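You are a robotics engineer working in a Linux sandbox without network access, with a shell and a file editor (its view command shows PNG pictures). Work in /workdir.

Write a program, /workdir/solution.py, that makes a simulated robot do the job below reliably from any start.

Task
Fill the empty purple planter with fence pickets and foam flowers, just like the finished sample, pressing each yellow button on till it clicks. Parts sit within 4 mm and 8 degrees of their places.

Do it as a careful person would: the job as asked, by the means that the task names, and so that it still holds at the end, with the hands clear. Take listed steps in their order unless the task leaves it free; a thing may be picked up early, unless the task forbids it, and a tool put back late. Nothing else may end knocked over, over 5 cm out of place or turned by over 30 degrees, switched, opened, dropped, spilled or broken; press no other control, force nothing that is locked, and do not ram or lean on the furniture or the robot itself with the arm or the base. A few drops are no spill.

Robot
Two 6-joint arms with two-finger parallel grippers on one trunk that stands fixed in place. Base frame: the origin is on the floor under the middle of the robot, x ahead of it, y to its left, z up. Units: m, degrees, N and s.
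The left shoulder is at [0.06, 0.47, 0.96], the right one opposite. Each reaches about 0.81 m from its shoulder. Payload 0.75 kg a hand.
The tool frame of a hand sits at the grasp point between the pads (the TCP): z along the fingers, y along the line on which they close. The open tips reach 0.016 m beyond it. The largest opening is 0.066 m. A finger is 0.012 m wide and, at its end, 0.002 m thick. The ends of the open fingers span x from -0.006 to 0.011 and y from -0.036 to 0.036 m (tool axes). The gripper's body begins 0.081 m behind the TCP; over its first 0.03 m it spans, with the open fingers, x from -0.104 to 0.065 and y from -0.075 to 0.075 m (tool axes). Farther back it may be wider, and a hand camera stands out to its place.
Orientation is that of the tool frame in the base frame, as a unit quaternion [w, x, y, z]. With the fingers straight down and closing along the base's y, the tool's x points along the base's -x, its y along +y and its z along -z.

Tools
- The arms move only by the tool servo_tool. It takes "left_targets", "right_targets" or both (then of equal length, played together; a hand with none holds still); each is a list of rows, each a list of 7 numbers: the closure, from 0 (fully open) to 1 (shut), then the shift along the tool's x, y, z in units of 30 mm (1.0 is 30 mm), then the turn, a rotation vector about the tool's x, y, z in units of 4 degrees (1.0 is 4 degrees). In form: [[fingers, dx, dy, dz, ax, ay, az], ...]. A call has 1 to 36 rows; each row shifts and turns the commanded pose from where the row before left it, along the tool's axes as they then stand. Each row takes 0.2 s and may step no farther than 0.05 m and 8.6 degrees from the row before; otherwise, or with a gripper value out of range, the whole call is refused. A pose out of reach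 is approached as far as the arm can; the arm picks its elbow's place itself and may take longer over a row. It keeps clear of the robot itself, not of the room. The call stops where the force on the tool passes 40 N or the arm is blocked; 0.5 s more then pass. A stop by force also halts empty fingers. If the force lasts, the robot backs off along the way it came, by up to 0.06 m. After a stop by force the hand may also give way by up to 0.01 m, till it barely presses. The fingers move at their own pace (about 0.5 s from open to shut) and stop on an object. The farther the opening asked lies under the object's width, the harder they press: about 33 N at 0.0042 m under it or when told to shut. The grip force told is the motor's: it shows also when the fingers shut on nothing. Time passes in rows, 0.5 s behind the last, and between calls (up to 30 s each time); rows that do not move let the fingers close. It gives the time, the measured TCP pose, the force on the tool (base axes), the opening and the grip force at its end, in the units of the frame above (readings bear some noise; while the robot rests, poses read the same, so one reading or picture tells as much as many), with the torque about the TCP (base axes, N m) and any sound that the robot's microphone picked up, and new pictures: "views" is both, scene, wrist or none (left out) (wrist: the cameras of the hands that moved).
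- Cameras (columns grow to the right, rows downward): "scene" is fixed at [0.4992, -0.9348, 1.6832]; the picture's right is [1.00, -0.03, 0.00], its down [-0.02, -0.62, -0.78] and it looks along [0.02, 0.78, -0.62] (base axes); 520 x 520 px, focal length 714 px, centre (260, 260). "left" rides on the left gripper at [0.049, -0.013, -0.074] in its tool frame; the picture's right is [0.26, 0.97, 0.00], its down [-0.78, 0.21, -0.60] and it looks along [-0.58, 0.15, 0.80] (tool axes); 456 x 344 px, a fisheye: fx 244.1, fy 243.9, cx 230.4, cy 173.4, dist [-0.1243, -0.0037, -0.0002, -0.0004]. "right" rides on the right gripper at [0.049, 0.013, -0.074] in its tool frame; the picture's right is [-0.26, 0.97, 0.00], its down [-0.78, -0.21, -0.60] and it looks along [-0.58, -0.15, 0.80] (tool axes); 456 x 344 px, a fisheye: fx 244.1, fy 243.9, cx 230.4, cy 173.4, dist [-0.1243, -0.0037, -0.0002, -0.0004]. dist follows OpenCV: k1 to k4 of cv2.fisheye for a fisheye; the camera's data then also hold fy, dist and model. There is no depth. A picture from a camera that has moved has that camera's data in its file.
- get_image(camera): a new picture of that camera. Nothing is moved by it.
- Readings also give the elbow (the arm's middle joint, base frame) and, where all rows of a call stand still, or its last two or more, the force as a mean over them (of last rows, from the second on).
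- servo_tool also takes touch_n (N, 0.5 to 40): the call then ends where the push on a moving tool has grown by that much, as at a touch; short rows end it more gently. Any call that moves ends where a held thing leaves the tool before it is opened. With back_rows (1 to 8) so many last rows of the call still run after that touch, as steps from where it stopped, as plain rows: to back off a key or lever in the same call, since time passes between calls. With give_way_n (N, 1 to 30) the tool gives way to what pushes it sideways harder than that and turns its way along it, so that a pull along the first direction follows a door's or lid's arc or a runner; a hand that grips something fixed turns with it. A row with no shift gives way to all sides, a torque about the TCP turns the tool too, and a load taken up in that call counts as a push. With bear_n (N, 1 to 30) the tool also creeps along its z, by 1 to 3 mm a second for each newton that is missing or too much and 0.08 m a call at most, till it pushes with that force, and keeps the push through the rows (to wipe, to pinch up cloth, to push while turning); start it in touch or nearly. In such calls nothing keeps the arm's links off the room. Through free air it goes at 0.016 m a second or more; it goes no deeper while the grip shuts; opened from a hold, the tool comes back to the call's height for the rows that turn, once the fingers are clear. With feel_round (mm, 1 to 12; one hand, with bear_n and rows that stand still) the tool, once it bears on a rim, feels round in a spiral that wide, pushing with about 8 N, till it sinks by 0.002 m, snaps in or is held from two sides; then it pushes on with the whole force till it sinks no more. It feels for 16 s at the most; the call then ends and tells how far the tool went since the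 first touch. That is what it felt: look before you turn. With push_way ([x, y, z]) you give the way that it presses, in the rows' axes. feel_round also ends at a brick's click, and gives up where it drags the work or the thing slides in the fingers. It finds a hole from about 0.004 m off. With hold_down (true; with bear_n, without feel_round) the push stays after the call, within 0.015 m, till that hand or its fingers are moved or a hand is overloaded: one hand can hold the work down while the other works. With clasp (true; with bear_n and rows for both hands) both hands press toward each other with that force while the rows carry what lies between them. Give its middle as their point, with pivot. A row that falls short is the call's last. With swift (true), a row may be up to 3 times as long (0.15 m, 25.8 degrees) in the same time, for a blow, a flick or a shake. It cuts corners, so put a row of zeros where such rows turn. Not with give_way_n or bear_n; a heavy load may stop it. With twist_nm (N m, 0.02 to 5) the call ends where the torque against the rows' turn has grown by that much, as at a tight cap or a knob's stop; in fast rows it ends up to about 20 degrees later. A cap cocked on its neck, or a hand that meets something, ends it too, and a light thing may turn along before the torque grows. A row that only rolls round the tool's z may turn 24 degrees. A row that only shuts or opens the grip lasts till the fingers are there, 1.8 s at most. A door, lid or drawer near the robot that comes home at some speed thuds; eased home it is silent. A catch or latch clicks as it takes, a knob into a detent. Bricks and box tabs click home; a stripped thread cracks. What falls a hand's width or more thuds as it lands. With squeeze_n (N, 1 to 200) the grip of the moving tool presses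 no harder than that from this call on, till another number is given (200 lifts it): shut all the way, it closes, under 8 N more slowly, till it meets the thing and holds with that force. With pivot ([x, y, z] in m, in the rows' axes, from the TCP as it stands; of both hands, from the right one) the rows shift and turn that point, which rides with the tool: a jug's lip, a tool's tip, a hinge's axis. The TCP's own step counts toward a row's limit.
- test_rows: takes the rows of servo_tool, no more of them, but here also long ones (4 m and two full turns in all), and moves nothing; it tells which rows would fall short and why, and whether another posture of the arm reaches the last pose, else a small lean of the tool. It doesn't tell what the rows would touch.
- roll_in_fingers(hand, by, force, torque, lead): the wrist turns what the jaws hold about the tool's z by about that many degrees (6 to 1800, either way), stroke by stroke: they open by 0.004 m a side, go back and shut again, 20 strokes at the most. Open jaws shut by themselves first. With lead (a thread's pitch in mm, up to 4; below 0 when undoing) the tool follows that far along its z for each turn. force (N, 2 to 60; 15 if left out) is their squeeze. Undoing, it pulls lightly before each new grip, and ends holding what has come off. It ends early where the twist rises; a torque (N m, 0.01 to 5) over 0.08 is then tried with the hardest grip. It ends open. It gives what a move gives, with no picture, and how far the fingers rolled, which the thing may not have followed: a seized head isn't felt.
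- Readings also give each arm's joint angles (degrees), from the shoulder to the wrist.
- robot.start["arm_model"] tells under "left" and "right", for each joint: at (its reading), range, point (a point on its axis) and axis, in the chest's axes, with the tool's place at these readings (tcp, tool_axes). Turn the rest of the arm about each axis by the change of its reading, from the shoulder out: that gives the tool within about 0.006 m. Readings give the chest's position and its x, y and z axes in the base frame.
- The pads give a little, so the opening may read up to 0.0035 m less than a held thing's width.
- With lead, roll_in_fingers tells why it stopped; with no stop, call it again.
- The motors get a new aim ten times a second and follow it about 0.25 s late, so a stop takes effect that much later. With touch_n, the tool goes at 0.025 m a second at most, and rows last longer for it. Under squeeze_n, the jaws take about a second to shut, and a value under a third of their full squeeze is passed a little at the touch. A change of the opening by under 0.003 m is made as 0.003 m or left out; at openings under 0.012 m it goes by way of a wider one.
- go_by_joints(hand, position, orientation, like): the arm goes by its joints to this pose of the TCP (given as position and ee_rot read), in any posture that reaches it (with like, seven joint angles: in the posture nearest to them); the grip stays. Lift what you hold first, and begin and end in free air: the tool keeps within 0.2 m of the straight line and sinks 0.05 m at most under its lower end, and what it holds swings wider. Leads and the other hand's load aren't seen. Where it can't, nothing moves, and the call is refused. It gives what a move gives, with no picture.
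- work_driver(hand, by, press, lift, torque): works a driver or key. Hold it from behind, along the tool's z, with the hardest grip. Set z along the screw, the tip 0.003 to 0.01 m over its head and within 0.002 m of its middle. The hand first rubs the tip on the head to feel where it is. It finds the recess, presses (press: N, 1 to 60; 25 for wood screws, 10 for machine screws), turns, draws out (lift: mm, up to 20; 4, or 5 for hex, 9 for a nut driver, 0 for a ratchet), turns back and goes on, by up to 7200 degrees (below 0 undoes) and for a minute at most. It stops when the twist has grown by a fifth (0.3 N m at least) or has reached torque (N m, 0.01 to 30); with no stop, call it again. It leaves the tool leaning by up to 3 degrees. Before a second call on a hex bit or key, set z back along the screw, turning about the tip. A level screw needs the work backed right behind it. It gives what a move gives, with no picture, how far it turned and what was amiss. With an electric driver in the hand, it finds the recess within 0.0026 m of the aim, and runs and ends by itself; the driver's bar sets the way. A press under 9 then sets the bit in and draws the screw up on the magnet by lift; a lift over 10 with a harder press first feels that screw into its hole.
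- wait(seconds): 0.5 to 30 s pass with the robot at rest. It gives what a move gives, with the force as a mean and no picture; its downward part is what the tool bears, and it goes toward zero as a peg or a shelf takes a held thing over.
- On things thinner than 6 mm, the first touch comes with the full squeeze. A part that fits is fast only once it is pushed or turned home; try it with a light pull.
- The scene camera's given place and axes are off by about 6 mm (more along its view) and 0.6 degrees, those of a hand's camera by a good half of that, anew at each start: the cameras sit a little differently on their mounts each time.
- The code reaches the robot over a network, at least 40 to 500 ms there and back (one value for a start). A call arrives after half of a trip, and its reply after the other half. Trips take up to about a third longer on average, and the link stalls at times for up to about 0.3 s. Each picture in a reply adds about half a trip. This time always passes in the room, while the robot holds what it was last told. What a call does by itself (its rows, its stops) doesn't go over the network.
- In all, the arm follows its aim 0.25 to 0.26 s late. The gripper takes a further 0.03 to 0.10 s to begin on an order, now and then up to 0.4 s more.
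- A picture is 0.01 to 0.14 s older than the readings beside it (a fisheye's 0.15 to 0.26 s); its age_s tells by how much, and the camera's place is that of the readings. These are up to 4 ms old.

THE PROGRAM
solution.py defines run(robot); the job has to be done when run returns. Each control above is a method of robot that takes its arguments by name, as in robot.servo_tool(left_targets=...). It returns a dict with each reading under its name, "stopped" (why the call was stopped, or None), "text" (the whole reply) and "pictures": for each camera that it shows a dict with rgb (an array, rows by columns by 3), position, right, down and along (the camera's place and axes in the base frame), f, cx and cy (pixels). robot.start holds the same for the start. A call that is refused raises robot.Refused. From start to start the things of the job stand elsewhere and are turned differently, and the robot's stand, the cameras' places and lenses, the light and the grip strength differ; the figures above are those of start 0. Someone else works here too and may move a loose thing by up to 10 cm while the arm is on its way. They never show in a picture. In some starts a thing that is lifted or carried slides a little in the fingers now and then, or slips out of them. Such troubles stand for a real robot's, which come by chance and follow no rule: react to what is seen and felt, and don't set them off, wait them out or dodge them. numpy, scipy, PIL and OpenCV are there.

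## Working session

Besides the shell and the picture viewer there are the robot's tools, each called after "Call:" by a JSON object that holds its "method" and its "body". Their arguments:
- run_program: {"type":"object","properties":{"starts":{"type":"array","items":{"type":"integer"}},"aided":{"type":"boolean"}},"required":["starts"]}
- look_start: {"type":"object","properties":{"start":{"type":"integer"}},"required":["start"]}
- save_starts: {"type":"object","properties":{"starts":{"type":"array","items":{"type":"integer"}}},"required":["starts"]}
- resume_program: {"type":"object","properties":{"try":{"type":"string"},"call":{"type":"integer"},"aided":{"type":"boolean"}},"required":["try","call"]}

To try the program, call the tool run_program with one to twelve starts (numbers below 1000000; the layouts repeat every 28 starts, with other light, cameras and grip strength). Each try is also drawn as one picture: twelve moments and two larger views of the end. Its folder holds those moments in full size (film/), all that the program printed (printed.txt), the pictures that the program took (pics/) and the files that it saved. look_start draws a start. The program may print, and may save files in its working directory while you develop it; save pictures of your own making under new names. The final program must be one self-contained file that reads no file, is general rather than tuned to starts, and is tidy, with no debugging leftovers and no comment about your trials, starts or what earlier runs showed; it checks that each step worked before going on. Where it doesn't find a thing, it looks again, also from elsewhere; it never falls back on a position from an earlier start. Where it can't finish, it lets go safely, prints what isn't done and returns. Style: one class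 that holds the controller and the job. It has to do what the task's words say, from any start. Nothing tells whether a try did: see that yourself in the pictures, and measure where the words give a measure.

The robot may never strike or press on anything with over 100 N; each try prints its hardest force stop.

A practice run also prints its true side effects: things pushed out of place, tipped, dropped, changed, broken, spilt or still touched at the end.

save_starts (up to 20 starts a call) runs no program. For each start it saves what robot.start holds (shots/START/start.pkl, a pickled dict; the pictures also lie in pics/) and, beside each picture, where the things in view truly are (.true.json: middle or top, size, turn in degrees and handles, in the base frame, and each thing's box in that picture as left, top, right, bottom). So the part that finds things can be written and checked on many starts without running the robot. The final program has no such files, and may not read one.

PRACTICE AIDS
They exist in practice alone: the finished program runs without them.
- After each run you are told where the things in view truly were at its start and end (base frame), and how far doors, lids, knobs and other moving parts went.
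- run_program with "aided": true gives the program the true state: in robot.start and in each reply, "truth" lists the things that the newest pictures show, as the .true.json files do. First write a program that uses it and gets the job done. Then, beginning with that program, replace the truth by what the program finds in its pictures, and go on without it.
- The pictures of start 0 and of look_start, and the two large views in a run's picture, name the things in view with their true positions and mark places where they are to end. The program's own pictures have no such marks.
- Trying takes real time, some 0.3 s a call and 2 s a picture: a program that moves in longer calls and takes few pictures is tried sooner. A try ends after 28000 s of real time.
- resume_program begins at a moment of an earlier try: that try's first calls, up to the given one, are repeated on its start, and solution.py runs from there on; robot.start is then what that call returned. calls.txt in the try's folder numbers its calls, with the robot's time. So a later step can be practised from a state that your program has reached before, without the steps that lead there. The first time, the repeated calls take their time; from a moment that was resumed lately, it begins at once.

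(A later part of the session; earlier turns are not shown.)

```bash
cd /workdir && cat src/30_see.py src/40_plan.py
```

```text
    # ------------------------------------------------------------ seeing

    def picture(self, camera, needed=None):
        """A new view from a camera at rest, calibrated on the racks that it shows."""
        reply = self.robot.get_image(camera=camera)
        self.log.append(dict(self.log[-1] if self.log else self.robot.start, **reply))  #DBG
        view = self.make_view(camera, reply["pictures"][camera])
        self.register(view, needed)
        self.log[-1].update(view_pose=view.pose, camera=camera, state=self.state.copy(), racks=[(r.kind, self.pose_of(r), 0) for r in self.racks.values()], parts=[(p.kind, self.pose_of(p), p.sunk) for p in self.parts if p.pose is not None], fits=[])  #DBG
        return view

    def register(self, view, needed=None):
        """Tracks the racks in a view; one that is needed or in plain sight is searched if it has gone."""
        self.place_camera(view)
        for name, rack in sorted(self.racks.items(), key=lambda item: (item[0] != "planter", item[1] is not needed)):
            if name in view.tracked:
                continue
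            self.last_fit = None  #DBG
            found = self.track(view, rack)
            if self.last_fit is not None:  #DBG
                self.say("  track", len(self.log) - 1, view.camera, name, found, self.last_fit.share, self.last_fit.count, getattr(self.last_fit, "chi", ""), getattr(self.last_fit, "surprise", np.zeros(6)) * np.r_[1, 1, 1, [1 / DEG] * 3])  #DBG
            middle = project(view, self.pose_of(rack)[:3, 3])
            if found is False and (rack is needed or in_picture(view, middle, 30)):
                found = self.refind(view, rack)
            view.tracked[name] = found

    def look_at(self, hand, point, turn=0.0, needed=None, height=235):
        """A view of a point from well above, with the hand turned that many degrees off the arm's line."""
        heading = np.arctan2(*(point - SHOULDERS[hand])[1::-1]) + turn * DEG
        rotation = tool_rotation(heading, 0)
        pose = frame(rotation, (*(point + 25 * rotation[:, 0])[:2], TABLE + height))
        self.travel(hand, within_reach(hand, pose, point))
        return self.picture(hand, needed)

    def discover(self, name, views, searched):
        """Adds a rack from the best fit in the searched views and tracks it in all views."""
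        if name in self.racks:
            return
        rack = Record(name=name, kind="holder" if name == "holder" else "planter", place=self.PLACE[name])
        found = []
        for view in searched:
            self.place_camera(view)
            for fit in self.rack_candidates(view, rack):
                if fit.share > (0.85 if name == "planter" else 0.45 if name == "sample" else 0.55):
                    if name != "sample" or self.blooms(view, fit.pose):
                        found.append((fit, view))
        found.sort(key=lambda pair: (pair[1].camera not in HANDS, -(pair[0].share - 0.4) * np.sqrt(pair[0].count)))
        self.say("discover", name, *["%s %.2f/%d (%d,%d,%d,%d)" % (v.camera, f.share, f.count, *f.pose[:3, 3], yaw_of(f.pose) / DEG) for f, v in found[:5]])  #DBG
        for fit, view in found[:3]:
            if self.adopt(view, rack, fit):
                self.racks[name], view.tracked[name] = rack, True
                for other in views[::-1]:
                    self.register(other)
                return

    @staticmethod
    def blooms(view, pose):
        """Whether a planter at that pose has flowers."""
        shape = RACKS["planter"]
        heads = [(x, shape.hole_y, length - shape.hole_depth - 7) for x in HOLE_X for length, _ in STEMS.values()]
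        pixels = project(view, apply(pose, np.array(heads)[:, None] + ring(14, 0)))
        shares = [sample(colour_map(view, colour), pixels).mean(1).max() for _, colour in BLOSSOMS.values()]
        return np.median(shares) > 0.35

    def evidence(self, views, kind, pose, sunk=0):
        """How much of the outline of a part at about that pose these views bear out."""
        total = 0.0
        for view in views:
            found = best_shift(view, kind, pose, grid(3, 3, 0, step=1.5), view.fingers, sunk)
            total += (found.score - 0.25) * found.weight
        return total

    def add_part(self, kind, spot, sample=False):
        part = Record(kind=kind, carrier=spot.carrier, x=spot.x, pose=spot.pose, sunk=spot.sunk, sample=sample, misses=0)
        self.parts.append(part)
        return part

    def read_sticks(self, views, rack):
        """The kinds and spots of the pickets and stems that stand in a rack, from left to right."""
        found, sticks = {}, []
        for kinds, row, leans in ((2 * list(PICKETS), SLOT_X, (0, -4, 4)), (list(STEMS), HOLE_X, (0,))):
            for kind, x, lean in product(set(kinds), row, leans):
                spot = self.station(rack, x)
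                spot.pose = turned(spot.pose, np.array([lean * DEG, 0, 0]), spot.pose[:3, 3] + spot.sunk / 2 * UP)
                score = self.evidence(views, kind, self.spot_pose(spot), spot.sunk)
                if score > found.get((kind, x), (-np.inf,))[0]:
                    found[kind, x] = score, spot
            order = max(permutations(kinds), key=lambda order: sum(found[key][0] for key in zip(order, row)))
            sticks += [(kind, found[kind, x][1]) for kind, x in zip(order, row)]
        self.say("sticks", rack.name, *["%s%d:%d" % (k[0] + k.split()[1][0], x, v[0]) for (k, x), v in found.items()])  #DBG
        return sticks

    def read_sample(self, views):
        """Sets the goals after the sample."""
        sample = self.racks["sample"]
        flowers = {}
        for x, stem, blossom in product(HOLE_X, STEMS, BLOSSOMS):
            pose = self.spot_pose(self.station(sample, x)) @ flat_pose(0, 0, PARTS[stem][0] - PIN, 0)
            flowers[x, stem, blossom] = pose, self.evidence(views, blossom, pose)
        stems, blossoms = max(product(permutations(STEMS), permutations(BLOSSOMS)),
                              key=lambda pair: sum(flowers[key][1] for key in zip(HOLE_X, *pair)))
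        self.goals = [self.goal(kind, spot.x) for kind, spot in self.read_sticks(views, sample) if kind in PICKETS]
        for x, stem, blossom in zip(HOLE_X, stems, blossoms):
            yaw = max(np.arange(-30, 30, 5) * DEG,
                      key=lambda yaw: self.evidence(views, blossom, flowers[x, stem, blossom][0] @ frame(about(2, yaw))))
            self.say("flower", x, stem, blossom, flowers[x, stem, blossom][1], yaw / DEG, sorted(int(v[1]) for k, v in flowers.items() if k[0] == x)[-2])  #DBG
            self.goals.append(self.goal(stem, x))
            self.goals.append(self.goal(blossom, x, stem, yaw, self.goals[-1]))
            self.goals.append(self.goal("button", x, stem, 0, self.goals[-1]))
        for goal in self.goals:
            self.add_part(goal.kind, Record(**{**vars(goal), "carrier": sample}), sample=True)

    def find_on_table(self, views, kind, count, least=0.3):
        """Spots at which parts of a kind lie that are not yet accounted for, the likeliest first."""
        for view in views:
            self.place_camera(view)
        screens = [self.screens(view, racks=True) for view in views]
        spots = []
        for x, y, yaw, score in sightings(views, screens, kind, least):
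            self.say("table", kind, x, y, score)  #DBG
            if any(ghost == kind and np.linalg.norm(place - (x, y)) < 14 for ghost, place in self.ghosts):
                continue
            yaws = np.arange(0, 60, 10) * DEG if kind in BLOSSOMS else (yaw, yaw + np.pi) if kind in STICKS else (0,)
            pose = max((lying_pose(kind, x, y, yaw) for yaw in yaws), key=lambda pose: self.evidence(views, kind, pose))
            spots.append(Record(carrier=None, x=None, pose=pose, sunk=0))
            if len(spots) == count:
                break
        return spots

    def tour(self, views, shift=0):
        """Adds views of the whole work area from both hands and from the fixed camera."""
        stops = {"right": ((-160, 0), (60, 20), (-40, -35)), "left": ((80, 0), (130, 40), (330, 0), (450, -30))}
        for hand in ("right", "left"):
            for y, turn in stops[hand]:
                views.append(self.look_at(hand, np.array([400.0 + shift, y + shift, TABLE + 30]), turn + shift))
                self.calibrate_mount(views[-1])
                self.discover("planter", views, views[-1:])
        self.travel("left", PARKING["left"])
        views.append(self.picture("scene"))
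        return views

    def survey(self):
        """Finds the racks, what stands in them and what lies on the table."""
        for hand in HANDS:
            self.calibrate_mount(self.make_view(hand, self.robot.start["pictures"][hand]))
        for shift in (0, 35, -35):
            views = self.tour([], shift)
            for name in self.PLACE if "planter" in self.racks else ():
                self.discover(name, views, views)
            if len(self.racks) == 3:
                break
        else:
            raise RuntimeError("the planter, the sample or the holder can't be found")
        for rack in (self.racks["sample"], self.racks["holder"]):
            middle = self.pose_of(rack)[:3, 3]
            views += [self.look_at(HANDS[int(middle[1] < 0)], middle, turn, rack) for turn in (25, -15)]
        for view in views:
            self.place_camera(view)
        self.read_sample(views)
        for kind, spot in self.read_sticks(views, self.racks["holder"]):
            self.add_part(kind, spot)
        for kind, count in [(blossom, 1) for blossom in BLOSSOMS] + [("button", 3)]:
            spots = self.find_on_table(views, kind, count)
            for spot in spots + [Record(carrier=None, x=None, pose=None, sunk=0)] * (count - len(spots)):
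                self.add_part(kind, spot)
        places = [self.pose_of(part)[:2, 3] for part in self.parts if part.pose is not None]
        self.area = cv2.convexHull(np.float32(places))

    # ------------------------------------------------------------ planning

    @staticmethod
    def station(rack, x):
        """The spot that a stick takes in a rack's hole or slot."""
        shape = RACKS[rack.kind]
        y, depth = (shape.hole_y, shape.hole_depth) if x in HOLE_X else (shape.slot_y, shape.slot_depth)
        return Record(carrier=rack, x=x, pose=frame(origin=(x, y, -depth)), sunk=depth)

    def goal(self, kind, x, stem=None, yaw=0.0, below=None):
        """The spot that a part takes in the finished planter, on top of the goal below it."""
        spot = self.station(self.racks["planter"], x)
        spot.kind, spot.below, spot.part, spot.tries = kind, below, None, 0
        if stem:
            height = PARTS[stem][0] - PIN + (PARTS[below.kind][0] if kind == "button" else 0)
            spot.pose, spot.sunk = spot.pose @ flat_pose(0, 0, height, yaw), 0
        return spot

    def spot_pose(self, spot):
        return self.carrier_pose(spot.carrier) @ spot.pose

    def relay_spots(self, kind):
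        """Where a part could be set down for the other hand or for another grasp."""
        row = SLOT_X if kind in PICKETS else HOLE_X if kind in STEMS else ()
        spots = [self.station(self.racks[name], x) for name in ("holder", "planter") for x in row]
        yaws = np.arange(8) * np.pi / 4 if kind in STICKS else [0]
        for x, y in self.free_patches(PARTS[kind][0] / 2 + 10 if kind in STICKS else 38):
            spots += [Record(carrier=None, x=None, pose=lying_pose(kind, x, y, yaw), sunk=0) for yaw in yaws]
        return spots

    def free_patches(self, radius):
        """Points on the table, among the things of the job, with nothing known within that radius."""
        points = grid(200, 400, 0, step=10) + (400, 50, TABLE)
        margins = np.array([cv2.pointPolygonTest(self.area, point, True) for point in points[:, :2].tolist()]) + 25
        for rack in self.racks.values():
            margins = np.minimum(margins, gaps_to_rack(points, rack.kind, self.pose_of(rack)))
        for part in self.parts:
            if part.carrier is None and part.pose is not None:
                balls = bulk_of(part.kind, part.pose)
                margins = np.minimum(margins, np.min(np.linalg.norm(points[:, None] - balls[:, :3], axis=2) - balls[:, 3], 1))
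        patches = []
        for index in np.argsort(abs(points[:, 1]) + 0.5 * abs(points[:, 0] - 320) - np.minimum(margins, radius + 30)):
            if margins[index] > radius and all(np.linalg.norm(points[index, :2] - other) > 60 for other in patches):
                patches.append(points[index, :2])
        return patches[:5]

    def obstacles(self):
        """All parts where they are and all goals as if filled; each is a list of balls."""
        things = [part for part in self.parts if part.pose is not None and part.carrier not in HANDS]
        things += [goal for goal in self.goals if goal.part is None]
        return Record(things=things, balls=[bulk_of(thing.kind, self.spot_pose(thing)) for thing in things])

    def rate_spot(self, kind, spot, obstacles, grasps, placing):
        """What each hand, grasp and spin of the part cost at a spot, and their gaps to the obstacles."""
        pose = self.spot_pose(spot)
        tools = pose @ spins_of(kind)[None] @ np.array([option.pose for option in grasps])[:, None]
        lift = (spot.sunk or PIN) + 8
        cost = np.array([np.maximum(posture_cost(joints_for(hand, tools)),
                                    posture_cost(joints_for(hand, shifted(tools, lift * UP)))) for hand in HANDS])
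        if placing and spot.sunk:  # the hand's camera has to see the stick's foot
            feet = np.array([invert(option.pose)[:3, 3] for option in grasps])
            cost[:, feet[:, 0] - 49 > 0.06 * (feet[:, 2] + 74)] = np.inf
        which = np.nonzero(np.isfinite(cost).any(0))
        tools, openings = tools[which], np.array([option.opening for option in grasps])[which[0]]
        points = np.array([apply(tool, hand_points(opening)) for tool, opening in zip(tools, openings)])
        points = points.reshape(len(tools), len(hand_points(0)), 3)
        fixed = np.where(points[:, :4, 2].min(1) < TABLE - 2.5, 0, points[:, 8:, 2].min(1) - TABLE)
        for rack in self.racks.values():
            fixed = np.minimum(fixed, gaps_to_rack(points, rack.kind, self.pose_of(rack)).min(1))
        # The far side of the desk is cluttered and the robot's own frame is on the near side.
        ahead = np.where(points[..., 2] < SAFE_HEIGHT, points[..., 0], pose[0, 3])
        beyond = np.maximum(ahead.max(1) - max(490, pose[0, 3] + 25), 0) + np.maximum(215 - ahead.min(1), 0)
        cost[:, which[0], which[1]] += 2 * (beyond / 25) ** 2
        gaps = np.full((len(tools), len(obstacles.things)), np.inf)
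        for column, (thing, balls) in enumerate(zip(obstacles.things, obstacles.balls)):
            same_flower = spot.x is not None and thing.carrier is spot.carrier and thing.x == spot.x
            near = np.linalg.norm(balls[:, :2] - pose[:2, 3], axis=1).min() < 260
            if near and len(tools) and thing is not spot and not same_flower:
                distances = gaps_to_hand(apply(invert(tools), balls[:, :3]), openings[:, None])
                gaps[:, column] = np.min(distances - balls[:, 3], 1)
        return Record(cost=cost + np.array([option.cost for option in grasps])[:, None], which=which, gaps=gaps, fixed=fixed)

    @staticmethod
    def spot_costs(rating, present, lenient=False):
        """The costs by hand, grasp and spin while those obstacles are present."""
        cost = rating.cost.copy()
        gaps = np.minimum(rating.gaps[:, present].min(1, initial=np.inf), rating.fixed)
        cost[:, rating.which[0], rating.which[1]] += crowding(np.maximum(gaps, 1.5) if lenient else gaps) + 20 * lenient * np.maximum(1.5 - gaps, 0)
        return cost

    def route(self, part, goal, present, search):
        """The cheapest way to a goal, by way of relay spots if need be: its cost and its first move."""
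        def costs(spot, placing):
            key = (id(spot), part.kind, placing and bool(spot.sunk))
            if key not in search.ratings:
                search.ratings[key] = self.rate_spot(part.kind, spot, search.obstacles, grasps_of(part.kind), placing)
            return self.spot_costs(search.ratings[key], present)

        def taken(spot):
            return spot.x is not None and any(thing.carrier is spot.carrier and thing.x == spot.x and thing.kind in STICKS
                                              for thing, here in zip(search.obstacles.things, present) if here)

        if part.kind in STICKS and taken(goal):
            return np.inf, None
        spots = [part, goal]
        for extra in ("stations", "table"):
            picks = np.array([costs(spot, False) for spot in spots])
            picks[0] += part.misses
            places = np.array([costs(spot, True) for spot in spots[1:]])
            moves = picks.min(3)[:, None] + places.min(3)[None]
            risks = [10 if spot.sunk or part.kind not in STICKS else 22 for spot in spots[1:]]
            legs = moves.min((2, 3)) + risks
            onward = np.r_[0, np.full(len(spots) - 2, np.inf)]
            for _ in range(3):
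                onward = np.minimum(onward, (legs[1:] + onward).min(1))
            first = np.argmin(legs[0] + onward)
            total = legs[0, first] + onward[first]
            if total < 24 + 26 * (len(spots) > 2) or len(spots) > 2 and extra == "table":
                break
            if part.kind not in search.relays:
                search.relays[part.kind] = self.relay_spots(part.kind)
            spots = spots[:2] + [spot for spot in search.relays[part.kind] if not taken(spot)]
        side, option = np.unravel_index(np.argmin(moves[0, first]), moves.shape[2:])
        turn = np.argmin(picks[0, side, option])
        return total, Record(part=part, goal=goal, spot=spots[1 + first], hand=HANDS[side], grasp=grasps_of(part.kind)[option],
                             spin=spins_of(part.kind)[turn], choice=(side, option, turn), cost=total)

    def plan(self):
        """Orders the open goals so that the hands have room, pickets first if possible; a list of moves."""
        obstacles = self.obstacles()
        search = Record(obstacles=obstacles, ratings={}, relays={})
        column = {id(thing): index for index, thing in enumerate(obstacles.things)}
        spare = [part for part in self.spare_parts() if id(part) in column]
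        goals = [goal for goal in self.goals if goal.part is None and goal.tries < 6]
        beam = [(0.0, np.array([not hasattr(thing, "below") for thing in obstacles.things]), [])]
        while True:
            longer = {}
            for cost, present, moves in beam:
                ready = [goal for goal in goals if not present[column[id(goal)]]
                         and (goal.below is None or goal.below.part or present[column[id(goal.below)]])]
                fence_open = any(goal.kind in PICKETS for goal in ready)
                for goal, part in product(ready, spare):
                    if part.kind != goal.kind or not present[column[id(part)]]:
                        continue
                    after = present.copy()
                    after[column[id(part)]] = False
                    step, move = self.route(part, goal, after, search)
                    after[column[id(goal)]] = True
                    total = cost + step + 4 * (fence_open and goal.kind not in PICKETS)
                    if total < longer.get(after.tobytes(), (np.inf,))[0]:
                        longer[after.tobytes()] = (total, after, moves + [move])
            if not longer:
                return min(beam, key=lambda entry: entry[0])[2]
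            # Keep the cheapest way to each set of filled goals.
            filled = [column[id(goal)] for goal in goals]
            best = {entry[1][filled].tobytes(): entry for entry in sorted(longer.values(), key=lambda entry: -entry[0])}
            beam = list(best.values())

    def spare_parts(self):
        return [part for part in self.parts if not part.sample and not any(goal.part is part for goal in self.goals)]
```

```bash
cd /workdir && cat src/50_skills.py src/99_run.py
```

```text
    # ------------------------------------------------------------ finding a part closely

    def part_prior(self, view, part):
        """The covariance of a part's pose as seen in a view, and poses to start a search from."""
        pose = self.pose_of(part)
        origin, axes = pose[:3, 3], pose[:3, :3]
        if part.carrier in HANDS:  # it may have slid or swung between the pads
            tool = self.tool(part.carrier)
            pad = apply(tool, self.arms[part.carrier].grasp.pad)
            prior = spread((1.5, 0.35, 1.5), (1.2, 4, 2), tool[:3, :3], origin - pad)
            starts = turned(pose, np.arange(-20, 21, 2)[:, None] * DEG * tool[:3, 1], pad) if part.kind in STICKS else [pose]
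            return prior, starts, grid(6, 1, 6, step=1) @ tool[:3, :3].T
        if part.carrier is None:
            yaws = np.arange(-30, 30, 10) if part.kind in BLOSSOMS else np.arange(-12, 13, 4) if part.kind in STICKS else [0]
            middle = apply(pose, PARTS[part.kind][0] / 2 * UP)
            return (spread((8, 8, 1.2), (0.7, 0.7, 12), lever=origin - middle),
                    turned(pose, np.array(yaws)[:, None] * DEG * UP, middle), grid(21, 21, 0, step=1.5))
        rack = part.carrier if part.sunk else part.carrier.carrier
        jacobian = self.sensitivity(view, rack)[1]
        lever = np.block([[np.eye(3), np.cross(np.eye(3), origin - self.pose_of(rack)[:3, 3]).T], [0 * axes, np.eye(3)]])
        doubt = lever @ jacobian @ self.cov @ jacobian.T @ lever.T
        if not part.sunk:  # on a stem
            return spread((1.5, 1.5, 1.2), (3, 3, 10)) + doubt, [pose], grid(6, 6, 0, step=1)
        mouth = apply(pose, 0.7 * part.sunk * UP)
        starts = turned(pose, grid(0 if part.kind in PICKETS else 3, 6, 0, step=1.5)[:, [1, 0, 2]] * DEG @ axes.T, mouth)
        return spread((0.5, 0.5, 0.5), (2.5, 2.5, 2), lever=origin - mouth) + doubt, starts, grid(2, 2, 0, step=1)

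    def locate(self, view, part):
        """Refines a part's pose from a view. False if it isn't there, None if the view can't tell."""
        self.place_camera(view)
        prior, starts, shifts = self.part_prior(view, part)
        expected, screens = self.pose_of(part), self.screens(view, part)
        fits = [fit_edges(view, part.kind, expected, prior, screens, part.sunk, (4, 3, 2, 2))]
        if part.carrier in HANDS:  # most likely it hasn't moved in the fingers
            tightness = 150 if self.arms[part.carrier].sighted else 7
            fits.insert(0, fit_edges(view, part.kind, expected, prior / tightness, screens, part.sunk, (3, 2, 2)))
        found = max((best_shift(view, part.kind, start, shifts, screens, part.sunk) for start in starts),
                    key=lambda found: found.score - 0.002 * np.linalg.norm(found.pose[:3, 3] - expected[:3, 3]))
        fits.append(fit_edges(view, part.kind, found.pose, prior, screens, part.sunk, (4, 3, 2, 2), expected))
        most = max(fit.count for fit in fits)
        merits = [fit.share * fit.count / (most + 1) + 0.3 * fit.foot for fit in fits]
        fit = next(fit for fit, merit in zip(fits, merits) if merit > max(merits) - 0.1)
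        self.log[-1].setdefault("fits", []).append(fit)  #DBG
        self.say("  locate", len(self.log) - 1, part.kind, "held" if part.carrier in HANDS else "", *["%s%.2f/%d/%.1f" % ("*" * (f is fit), f.share, f.count, f.foot) for f in fits], twist_between(self.pose_of(part), fit.pose) * np.r_[1, 1, 1, [1 / DEG] * 3])  #DBG
        if fit.count < 8:
            return None
        if fit.share < (0.35 if part.carrier in HANDS else 0.5):
            return False
        self.set_pose(part, fit.pose, part.carrier)
        if part.carrier in HANDS:
            self.arms[part.carrier].sighted = True
        return True

    def lose(self, part):
        """Gives up the belief in where a part is."""
        self.say("LOST", part.kind)  #DBG
        if part.carrier in HANDS:
            self.arms[part.carrier].held = None
        for goal in self.goals:
            if goal.part is part:
                goal.part = None
        part.carrier, part.x, part.pose, part.sunk = None, None, None, 0
        raise Setback("the %s is not where it should be" % part.kind)

    def check_hold(self, hand, view=None):
        """Makes sure that a hand still holds its part, and finds how it holds it."""
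        arm = self.arms[hand]
        if arm.held is None:
            return
        if arm.held.kind in BLOSSOMS:
            arm.held.sunk = int(np.clip(BLOSSOM_WIDTH - arm.opening, 0, 12))
        seen = self.locate(view or self.picture(hand), arm.held)
        if arm.opening < 1.5 and (not seen or arm.grasp.width > 5):
            self.lose(arm.held)

    def rack_of(self, thing):
        while thing is not None and thing not in HANDS and getattr(thing, "kind", None) not in RACKS:
            thing = thing.carrier
        return thing

    def observe(self, hand, spot):
        """A picture that shows the rack under a spot, the held part and how they lie to each other."""
        rack = self.rack_of(spot)
        view = self.picture(hand, rack)
        self.check_hold(hand, view)
        if rack is not None and view.tracked[rack.name] is False:
            self.say("  rack not tracked")  #DBG
        return view

    def lookout(self, hand, goal, point):
        """A pose at the safe height over a tool pose, drawn back till the camera sees a point."""
        pose = self.ascent(hand, goal)[-1]
        x, _, z = apply(invert(pose), point) - self.arms[hand].mount[:3, 3]
        level = np.linalg.norm(pose[:2, 0])
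        back = np.clip((x + 0.12 * z) / max(level - 0.12 * abs(pose[2, 0]), 0.4), 0, 120)
        return shifted(pose, back * unit(pose[:3, 0] * (1, 1, 0)))

    # ------------------------------------------------------------ picking up

    def pick(self, move):
        part, hand, arm = move.part, move.hand, self.arms[move.hand]
        part.pose = part.pose @ move.spin
        planned = self.pose_of(part)
        touch = apply(move.grasp.pose, move.grasp.pad)

        def aim():
            return self.pose_of(part) @ move.grasp.pose

        def sight():
            view = self.observe(hand, part)
            found = self.locate(view, part)
            moved = twist_between(planned, self.pose_of(part))
            if np.linalg.norm(moved[:2]) > 14 or abs(moved[5]) > 12 * DEG:
                raise Setback("the %s has moved" % part.kind)
            return found

        self.grip(hand, move.grasp.opening)
        self.travel(hand, self.lookout(hand, aim(), apply(planned, touch)))
        seen = sight()
        rise = bulk_of(part.kind, self.pose_of(part))[:, 2].max() + 20 - self.lowest_point(hand, aim())[2]
        if seen is not False:
            self.travel(hand, shifted(aim(), rise * UP))
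            seen = sight()
        if not seen:
            self.lose(part)
        self.glide(hand, shifted(aim(), rise * UP))
        self.settle(hand, move.grasp.pad, apply(self.pose_of(part), touch) + rise * UP, 1.2, 3)
        self.require(self.glide(hand, shifted(aim(), 3 * UP), step=8, still=1))
        sight()
        miss = self.settle(hand, move.grasp.pad, apply(self.pose_of(part), touch), 0.9, 5, weights=(1, 1, 1))
        self.say("  at grasp", miss)  #DBG
        self.grip(hand, 0, squeeze_n=6 if part.kind in BLOSSOMS else 200)
        self.say("  opening", arm.opening)  #DBG
        self.take(hand, part, move.grasp)

    def take(self, hand, part, grasp):
        """Books a part as held, centred between the pads, and lifts it clear."""
        arm, pose, depth = self.arms[hand], self.pose_of(part), part.sunk
        spot = Record(carrier=part.carrier, x=part.x, pose=part.pose, sunk=part.sunk)
        held = invert(self.tool(hand)) @ pose
        touch = apply(grasp.pose, grasp.pad)
        held = frame(grasp.pose[:3, :3].T, apply(held, touch) * (1, 0, 1) - grasp.pose[:3, :3].T @ touch)
        arm.held, arm.grasp, arm.sighted = part, grasp, False
        part.carrier, part.x, part.pose, part.sunk = hand, None, held, 0
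        if depth:  # straight along the hole
            tool, axis = self.tool(hand), unit(pose[:3, 2] + UP)
            self.glide(hand, shifted(tool, (depth + 8) * axis), step=4)
        else:
            self.glide(hand, shifted(self.tool(hand), 25 * UP), step=8)
        view = self.picture(hand)
        try:
            self.check_hold(hand, view)
        except Setback:
            part.misses += 1
            vars(part).update(vars(spot))
            raise

    @staticmethod
    def require(reply):
        if reply["stopped"]:
            raise Setback("the arm was stopped: %s" % reply["stopped"])

    # ------------------------------------------------------------ putting down

    def holding_pose(self, hand, spot, spin):
        """The tool pose that brings the held part to a spot."""
        return self.spot_pose(spot) @ spin @ invert(self.arms[hand].held.pose)

    def best_spin(self, hand, spot):
        """The turn of the held part at a spot that suits the arm best; None if none will do."""
        arm, obstacles = self.arms[hand], self.obstacles()
        option = Record(**{**vars(arm.grasp), "pose": invert(arm.held.pose)})
        rating = self.rate_spot(arm.held.kind, spot, obstacles, [option], True)
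        present = np.array([not hasattr(thing, "below") for thing in obstacles.things])
        costs = self.spot_costs(rating, present, lenient=True)[HANDS.index(hand), 0]
        self.say("  spin", np.argmin(costs), costs.min())  #DBG
        return spins_of(arm.held.kind)[np.argmin(costs)] if np.isfinite(costs.min()) else None

    def push(self, hand, point, line, step):
        """Moves the command down by a step and steers a point of the tool onto an upright line."""
        miss = (line - apply(self.tool(hand), point)) * (1, 1, 0)
        shift = 0.6 * miss * min(1, 2.5 / (np.linalg.norm(miss) + 1e-6)) - step * UP
        self.arms[hand].sense = np.zeros(6)
        return self.send(hand, [shifted(self.arms[hand].command, shift)])

    def probe(self, hand, point, mouth, depth, leeway):
        """Steps a point of the tool down through a mouth. True at that depth, False if it stalls before.

        Just above the mouth it goes on only once it is within the leeway."""
        owed, patience = 0.0, 10
        for _ in range(40):
            here = apply(self.tool(hand), point)
            height, off = here[2] - mouth[2], np.linalg.norm((here - mouth)[:2])
            if height < -depth or owed > 4:
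                break
            if patience and owed < 2 and -1 < height < 3 and off > leeway * (1 if height > 0.4 else 1.6):
                patience -= 1
                self.require(self.inch(hand, point, mouth + 1.2 * UP, (1, 1, 0.5)))
            else:
                step = 1.6 if -2 < height < 3 else 2.5
                self.require(self.inch(hand, point, np.array([*(mouth if height > -2 else here)[:2], here[2] - step]), (1, 1, 0.7)))
                gained = here[2] - apply(self.tool(hand), point)[2]
                owed = max(step - gained, 0) + owed * (gained < step / 2)
            self.say("   probe", apply(self.tool(hand), point) - mouth, "%.1f" % owed, self.arms[hand].force[2])  #DBG
        return apply(self.tool(hand), point)[2] < mouth[2] - depth

    def rest_on(self, view, part, height):
        """Corrects a held stick's pose along the line of sight, given that its foot touches at that height."""
        pose = self.pose_of(part)
        ray = pose[:3, 3] - view.pose[:3, 3]
        shift, pad = ray * (height - pose[2, 3]) / ray[2], apply(view.tool, self.arms[part.carrier].grasp.pad)
        lever = pose[:3, 3] - pad
        pose = turned(pose, np.cross(lever, shift) / (lever @ lever), pad)
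        self.set_pose(part, shifted(pose, unit(lever) * (unit(lever) @ shift)), part.carrier)

    def seat(self, hand, spot, spin):
        """Sets the held stick into a hole or slot, feeling for it where sight isn't enough."""
        arm, part = self.arms[hand], self.arms[hand].held

        def mouth():
            return apply(self.spot_pose(spot), spot.sunk * UP)

        def over(height):
            return shifted(self.holding_pose(hand, spot, spin), (spot.sunk + height) * UP)

        self.travel(hand, over(22))
        self.observe(hand, spot)
        for attempt in range(30):
            twist = twist_between(self.tool(hand), over(0))
            if attempt == 0 or np.linalg.norm(twist[3:]) > 2.5 * DEG or part.kind in PICKETS and abs(twist[5]) > 1.2 * DEG:
                self.require(self.glide(hand, over(9), step=5, still=1))
                self.observe(hand, spot)
            offset = np.array([np.cos(2.4 * attempt), np.sin(2.4 * attempt), 0]) * 0.3 * np.sqrt(max(attempt - 3, 0))
            miss = self.settle(hand, part.pose[:3, 3], mouth() + offset + (2.5 if attempt else 6) * UP, 0.8, 4)
            self.observe(hand, spot)
            self.say("  attempt", attempt, miss)  #DBG
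            entered = self.probe(hand, part.pose[:3, 3], mouth() + offset, 7, 0.42)
            part.sunk = 7 * int(entered)
            view = self.observe(hand, spot)
            part.sunk = 0
            off = self.pose_of(part)[:3, 3] - mouth()
            if entered and np.linalg.norm(off[:2]) < 3.5 and self.drive_home(hand, spot, spin):
                return
            if not entered:
                self.rest_on(view, part, mouth()[2])
            self.say("   contact", off, self.pose_of(part)[:3, 3] - mouth())  #DBG
            depth = mouth()[2] - self.pose_of(part)[2, 3]
            if entered:
                self.glide(hand, shifted(self.tool(hand), (depth + 4) * UP), step=4, still=1)
            else:
                self.inch(hand, part.pose[:3, 3], self.pose_of(part)[:3, 3] + 2.5 * UP, (0.7, 0.7, 1))
        raise Setback("the %s doesn't go in" % part.kind)

    def drive_home(self, hand, spot, spin):
        """Lowers a stick that has entered its hole to the bottom, upright."""
        part, bottom = self.arms[hand].held, self.spot_pose(spot)
        beside = (self.pose_of(part)[:3, 3] - bottom[:3, 3]) * (1, 1, 0)
        for height in (spot.sunk - 13, 1.5):
            self.glide(hand, shifted(self.holding_pose(hand, spot, spin), 0.5 * beside + height * UP), step=3, still=1)
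            missing = self.pose_of(part)[2, 3] - bottom[2, 3]
            self.say("   drive", twist_between(bottom @ spin, self.pose_of(part)) * np.r_[1, 1, 1, [1 / DEG] * 3], self.arms[hand].force)  #DBG
            if missing > height + 4:
                break
        return missing < spot.sunk - 11

    def let_go(self, hand, spot, carrier=None):
        """Opens the hand, books its part as being at a spot, and rises clear of it."""
        arm, part = self.arms[hand], self.arms[hand].held
        pose = self.pose_of(part)
        spins = self.spot_pose(spot) @ spins_of(part.kind)
        nearest = spins[np.argmax(np.einsum("nij,ij->n", spins[:, :3, :3], pose[:3, :3]))]
        self.grip(hand, arm.grasp.opening)
        arm.held, part.x, part.sunk = None, spot.x, spot.sunk
        self.set_pose(part, nearest, carrier or spot.carrier)
        self.rise_from(hand, part)

    def rise_from(self, hand, part):
        tool = self.tool(hand)
        rise = bulk_of(part.kind, self.pose_of(part))[:, 2].max() + 22 - self.lowest_point(hand, tool)[2]
        self.glide(hand, within_reach(hand, shifted(tool, rise * UP), tool[:3, 3] + rise * UP), step=7, still=1)

    def thread(self, hand, goal, spin):
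        """Brings the held blossom or button down over its stem's pin. Returns the stem."""
        arm, part = self.arms[hand], self.arms[hand].held
        stem = (goal.below.below or goal.below).part
        length = PARTS[stem.kind][0]

        def tip():
            return apply(self.pose_of(stem), length * UP)

        def depth():
            return tip()[2] - self.pose_of(part)[2, 3]

        def over(height):
            tool = self.holding_pose(hand, goal, spin)
            return shifted(tool, tip() + height * UP - apply(tool, part.pose[:3, 3]))

        for attempt, offset in enumerate([(0, 0), (0, 0), (1.2, 0), (-1.2, 0), (0, 1.2), (0, -1.2)]):
            for pose in self.pin_lookouts(hand, over, tip()):
                self.travel(hand, pose)
                view = self.observe(hand, goal)
                if self.locate(view, stem):
                    break
            else:
                raise Setback("the stem can't be seen")
            if goal.below.below:
                self.locate(view, goal.below.part)
            self.travel(hand, over(9))
            self.observe(hand, goal)
            shift = self.tool(hand)[:3, :2] * [[1], [1], [0]] @ offset
            miss = self.settle(hand, part.pose[:3, 3], tip() + shift + 4 * UP, 0.8, 4)
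            self.say("  attempt", attempt, miss)  #DBG
            self.probe(hand, part.pose[:3, 3], tip() + shift, 4, 0.6)
            self.observe(hand, goal)
            if depth() > 2.5:
                return stem
            self.glide(hand, shifted(self.tool(hand), 12 * UP), step=4, still=1)
        raise Setback("the %s doesn't go on" % part.kind)

    def pin_lookouts(self, hand, over, tip):
        """Tool poses from which the camera sees a pin past the held part."""
        part, camera = self.arms[hand].held, self.arms[hand].mount[:3, 3]
        if part.kind == "button":
            yield over(22)
        start = self.ascent(hand, over(30))[-1]
        level = unit(start[:3, 0] * (1, 1, 0))
        for height, back in product((0, 20, 45), (0, -15, -30, 30, 50, 70)):
            pose = shifted(start, back * level + height * UP)
            view = Record(pose=pose @ self.arms[hand].mount)
            outline, = silhouettes(view, [apply(pose @ part.pose, np.vstack(pieces_of(part.kind)))])
            x, _, z = apply(invert(pose), tip - 20 * UP) - camera
            if (x < 0.03 * z and np.isfinite(posture_cost(joints_for(hand, pose)))
                    and not covered(view, outline, tip - np.outer((0, PIN), UP), 0.035).any()):
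                yield pose

    def press(self, hand, point, line, until):
        """Pushes down harder and harder. True at a click, False once the force is spent or a height is reached."""
        arm = self.arms[hand]
        start = arm.command[2, 3] - self.tool(hand)[2, 3]
        for _ in range(14):
            reply = self.push(hand, point, line, 2.5)
            here = apply(self.tool(hand), point)
            self.say("   press", here - line, start - (arm.command[2, 3] - self.tool(hand)[2, 3]), arm.force)  #DBG
            if "click" in reply["text"]:
                return True
            if reply["stopped"] or here[2] < until or start - (arm.command[2, 3] - self.tool(hand)[2, 3]) > 16:
                break
        return False

    def relax(self, hand):
        """Takes the push off the tool without lifting it."""
        arm = self.arms[hand]
        self.send(hand, [tool_pose(hand, arm.joints + arm.bias)], still=1)
        arm.sense = np.zeros(6)

    def put_blossom(self, hand, goal, spin):
        part = self.arms[hand].held
        stem = self.thread(hand, goal, spin)
        collar = self.spot_pose(goal)[:3, 3]
        for _ in range(5):
            missing = self.pose_of(part)[2, 3] - collar[2]
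            self.say("   lower", self.pose_of(part)[:3, 3] - collar, self.arms[hand].force)  #DBG
            if missing > 1:
                self.push(hand, part.pose[:3, 3], collar, min(missing, 4))
        self.let_go(hand, goal, stem)

    def put_button(self, hand, goal, spin):
        part = self.arms[hand].held
        stem = self.thread(hand, goal, spin)
        seat = self.spot_pose(goal)[:3, 3]
        goal.clicked = self.press(hand, part.pose[:3, 3], seat, seat[2] - 2.5)
        self.relax(hand)
        self.let_go(hand, goal, stem)

    def place(self, move):
        hand, spot, part = move.hand, move.spot, move.part
        spin = self.best_spin(hand, spot)
        if spin is None:
            raise Setback("the hand has no room")
        target = apply(self.spot_pose(spot), spot.sunk * UP)
        self.travel(hand, self.lookout(hand, self.holding_pose(hand, spot, spin), target))
        self.observe(hand, spot)
        spin = self.best_spin(hand, spot)
        if spin is None:
            raise Setback("the hand has no room")
        if spot.carrier is None:
            self.lay_down(hand, spot, spin)
        elif spot.sunk:
            self.seat(hand, spot, spin)
            self.let_go(hand, spot)
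        elif part.kind in BLOSSOMS:
            self.put_blossom(hand, spot, spin)
        else:
            self.put_button(hand, spot, spin)
        if spot is move.goal:
            spot.part = part
        if self.locate(self.observe(hand, spot), part) is False:
            self.lose(part)

    def lay_down(self, hand, spot, spin):
        self.travel(hand, shifted(self.holding_pose(hand, spot, spin), 12 * UP))
        self.observe(hand, spot)
        self.glide(hand, shifted(self.holding_pose(hand, spot, spin), 1.5 * UP), step=4, still=1)
        self.let_go(hand, spot)

    # ------------------------------------------------------------ the job

    def work(self):
        self.survey()
        setbacks = 0
        for _ in range(24):
            moves = self.plan()
            self.say("PLAN", *["%s%s%+d:%s%d/%d%s=%.0f" % (m.part.kind[0], m.part.kind.split()[-1][:2], m.goal.x, m.hand[0].upper(), np.arccos(-m.grasp.pose[2, 2]) / DEG + .5, m.grasp.width, "" if m.spot is m.goal else ">" + (m.spot.carrier.name[0] + "%+d" % m.spot.x if m.spot.carrier else "T"), m.cost) for m in moves])  #DBG
            if not moves:
                break
            try:
                self.pick(moves[0])
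                self.place(moves[0])
            except Setback as setback:
                self.say("SETBACK", setback)  #DBG
                setbacks += 1
                if self.arms[moves[0].hand].held or setbacks > 4:
                    break
        for hand in HANDS:
            self.travel(hand, PARKING[hand])


def run(robot):
    job = PlanterJob(robot)
    try:
        job.work()
    except Exception:
        traceback.print_exc()
    job.say("cpu", time.process_time())  #DBG
    pickle.dump(job.log, open("log.pkl", "wb"))  #DBG
    pickle.dump(dict(robot.start), open("start.pkl", "wb"))  #DBG
```

```bash
cd /workdir && cat show.py lg.sh sm.py; ls runs | tail -8; grep -n "PLAN\|SETBACK" runs/017_start4/dbg.txt | cut -c1-150
```

```text
"""show.py run t0 t1 [c=cols s=scale o=overlay cam=lrs n=count crop=x0,y0,x1,y1 i=log indices f=1 (fits)]"""
from dev import *
run=sorted(glob.glob('runs/%s*'%sys.argv[1]))[0];t0,t1=float(sys.argv[2]),float(sys.argv[3])
opt=dict(a.split('=') for a in sys.argv[4:])
L=pickle.load(open(run+'/log.pkl','rb'));ims=[];lab=[]
for n,o in enumerate(L):
    if 'view_pose' not in o or not t0<=o['t']<=t1: continue
    if 'i' in opt and str(n) not in opt['i'].split(','): continue
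    c=o['camera']
    if c[0] not in opt.get('cam','lrs'): continue
    p=o['pictures'][c]
    v=Record(camera=c,rgb=p['rgb'].astype(np.float32),focal=np.array([p['f'],p.get('fy',p['f'])]),centre=np.array([p['cx'],p['cy']]),dist=p.get('dist') if c!='scene' else None,pose=o['view_pose'])
    its=[]
    if opt.get('o','1')=='1': its=list(o['parts'])+list(o['racks'])
    if opt.get('o','1')=='2': its=list(o['fits'])
    crop=[float(x) for x in opt['crop'].split(',')] if 'crop' in opt else None
    ims.append(draw(v,its,int(opt.get('s',1)),crop=crop));lab.append('%d t%.0f'%(n,o['t']))
k=int(opt.get('every',1));ims=ims[::k][:int(opt.get('n',12))];lab=lab[::k]
util.montage(ims,int(opt.get('c',4)),'v/a.png',labels=lab);print(len(ims))
#!/bin/bash
# lg.sh run t0 t1 [grep -v pattern]
awk -v a=$2 -v b=$3 '$1>=a && $1<=b' $(ls -d runs/$1* | head -1)/dbg.txt | grep -v "${4:- track }" | sed 's/  */ /g; s/\[ /[/g' | cut -c1-${5:-140}
"""sm.py runprefix : compact summary of dbg.txt"""
import sys,glob,re
for d in sorted(sum([glob.glob('runs/%s*'%a) for a in sys.argv[1:]],[])):
    out=[];att=0;low=1
    try: lines=open(d+'/dbg.txt').read().split('\n')
    except Exception: print(d,'no dbg');continue
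    for l in lines:
        w=l.split()
        if len(w)<2: continue
        if w[1]=='PLAN':
            if att: out[-1]+='#%d'%att
            att=0;out.append('%s:%s'%(w[0],w[2] if len(w)>2 else 'end'))
        elif w[1]=='attempt': att+=1
        elif w[1]=='SETBACK': out[-1]+=' [%s@%s]'%(' '.join(w[2:])[:60],w[0])
        elif w[1]=='NOTE': out.append('{%s@%s}'%(' '.join(w[2:])[:60],w[0]))
        elif w[1]=='>>' and 'heard' in l: out[-1]+=' <%s>'%l.split('heard:')[1].strip()[:14].replace('a click','clk')
        elif w[1]=='>>' and 'stopped' in l: out[-1]+=' !%s@%s'%(l.split('stopped')[1][:40],w[0])
    if att: out[-1]+='#%d'%att
    print(d[5:],' '.join(out),lines[-2] if 'cpu' in lines[-2] else '')
    t=open(d+'/printed.txt').read().strip().split('\n')
    if t!=['']: print('   ',' | '.join(x.strip() for x in t[-4:])[:400])
014_start12
014_start18
014_start8
015_start1
015_start4
016_start4
017_start4
018_start1
52:70 PLAN tpi-22:L31/4=15 spi-67:L48/4=21 tpi+22:R25/4=13 spi+67:R10/4=13 mst-55:R36/4=13 pbl-55:L0/42=10 bbu-55:L0/17=10 sst+55:R10/4=10 rbl+55:L36/
102:133 PLAN spi-67:L48/4=22 tpi+22:R25/4=13 spi+67:R10/4=13 mst-55:R36/4=13 pbl-55:L0/42=10 bbu-55:L0/17=10 sst+55:R10/4=10 rbl+55:L36/42=14 tst+0:R2
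154:196 PLAN tpi+22:R25/4=13 spi+67:R10/4=13 mst-55:R36/4=13 pbl-55:L0/42=10 bbu-55:L0/17=10 sst+55:R10/4=10 rbl+55:L36/42=14 tst+0:R25/4=11 bbu+55:R1
209:261 PLAN spi+67:R10/4=13 mst-55:R36/4=13 pbl-55:L0/42=10 bbu-55:L0/17=10 sst+55:R10/4=10 rbl+55:L36/42=14 tst+0:R25/4=11 bbu+55:R10/17=10 obl+0:L0
256:318 PLAN mst-55:R36/4=13 pbl-55:L0/42=10 bbu-55:L0/17=10 sst+55:R10/4=10 rbl+55:L36/42=14 tst+0:R25/4=11 bbu+55:R10/17=10 obl+0:L0/42=11 bbu+0:L0/
836:791 SETBACK the medium stem doesn't go in
```

```bash
cd /workdir && grep "locate" runs/017_start4/dbg.txt | awk '$1>340 && $1<420' | sed 's/  */ /g' | cut -c1-130; python3 show.py 017 345 400 o=0 s=3 c=4 n=8 crop=170,120,290,260
```

```text
345 locate 234 medium stem held *0.61/84/0.5 0.66/85/0.5 0.65/83/0.0 [ 0.11 0.14 -0.01 0.08 -0.07 0.01]
346 locate 236 medium stem held 0.56/84/0.2 *0.71/83/0.2 0.69/81/0.1 [ 1.68 1.93 -1.37 1.42 -1.25 0.29]
349 locate 240 medium stem held *0.61/83/0.2 0.63/84/0.3 0.63/81/0.0 [ 0.12 0.08 0.03 0.04 -0.07 0.02]
365 locate 258 medium stem held 0.67/83/0.0 *0.65/88/0.6 0.63/84/0.0 [-2.5 -3.23 -0.11 -2.46 2.02 -0.01]
368 locate 262 medium stem held *0.54/87/0.0 0.61/83/0.0 0.65/82/0.1 [-0. 0.24 -0.04 0.16 -0.01 -0.04]
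378 locate 274 medium stem held 0.41/87/0.0 *0.55/82/0.2 0.51/83/0.1 [ 4.72 5.47 -0.05 3.58 -3.04 0.24]
380 locate 277 medium stem held *0.55/82/0.3 0.64/83/0.2 0.63/82/0.1 [ 0.02 0.01 -0.01 0. -0.01 0. ]
383 locate 280 medium stem held 0.52/82/0.0 *0.70/81/0.0 0.69/81/0.0 [ 0.93 1.01 -2.76 0.94 -0.97 0.01]
399 locate 300 medium stem held 0.74/82/0.0 *0.80/80/0.3 0.73/82/0.0 [ 1.58 0.26 -0.04 0.29 -1.12 0.45]
402 locate 303 medium stem held *0.71/80/0.0 0.74/82/0.0 0.75/80/0.1 [-0.23 0.17 -0.07 0.12 0.13 -0.09]
406 locate 309 medium stem held *0.75/81/0.0 0.76/83/0.2 0.80/80/0.1 [-0.37 -0.12 -0.08 -0.05 0.22 -0.07]
411 locate 315 medium stem held *0.73/82/0.2 0.80/80/0.2 0.81/81/0.3 [-0.12 0.44 -0.06 0.29 0.07 -0.11]
8
```

View /workdir/v/a.png

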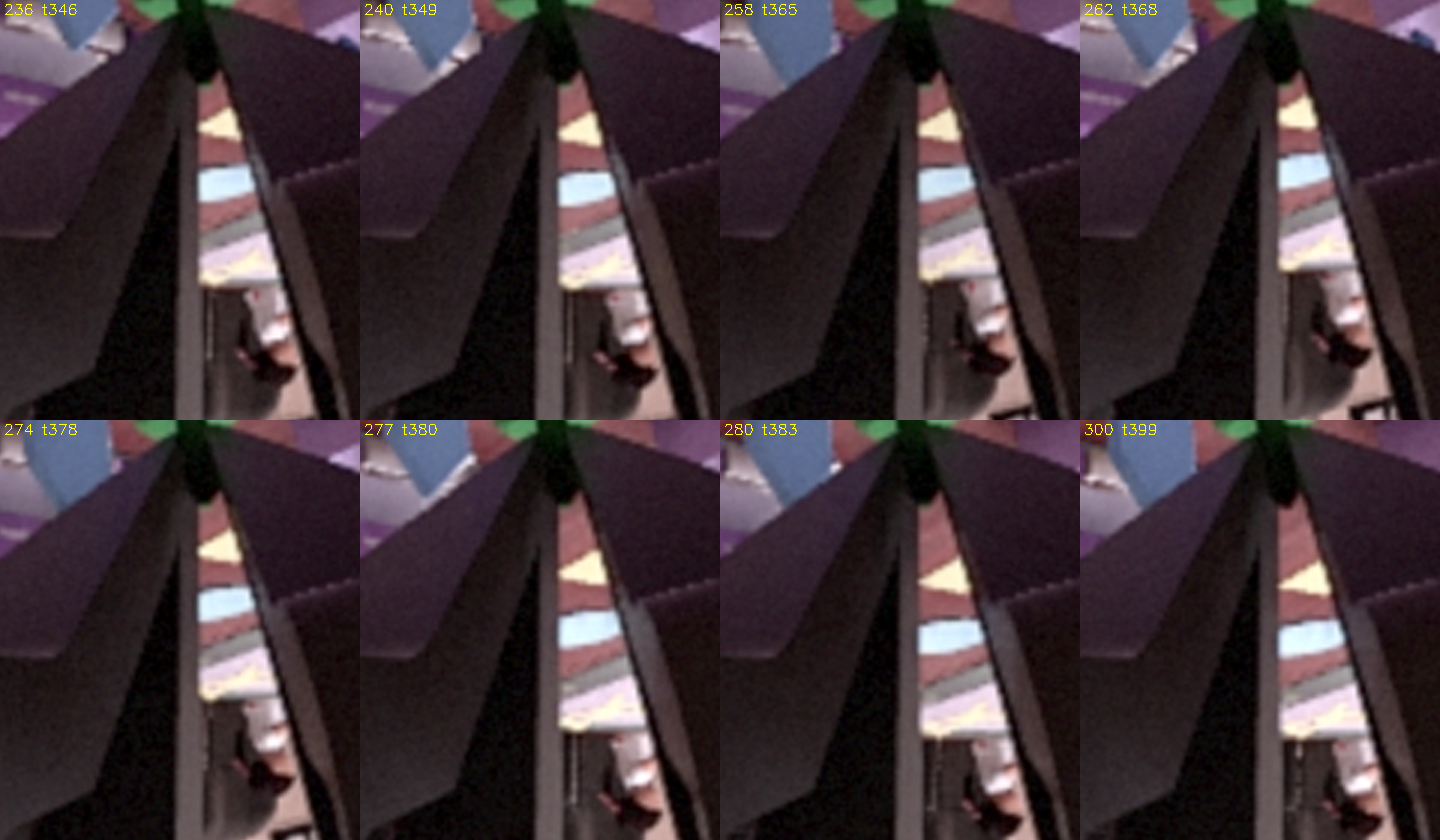

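```bash
cd /workdir && grep "locate" runs/017_start4/dbg.txt | awk '$1>330 && $1<345' | sed 's/  */ /g' | cut -c1-130; python3 show.py 017 336 366 o=0 s=3 c=4 n=8 crop=170,0,290,130
```

```text
335 locate 230 medium stem held *0.80/86/0.8 0.88/84/0.9 0.86/85/0.8 [ 3.07 -0.62 -0.4 -0.52 -1.89 0.05]
340 locate 232 medium stem held *0.80/84/1.0 0.87/85/1.0 0.86/85/1.0 [-0.81 -0.63 -0.13 -0.38 0.51 -0.08]
5
```

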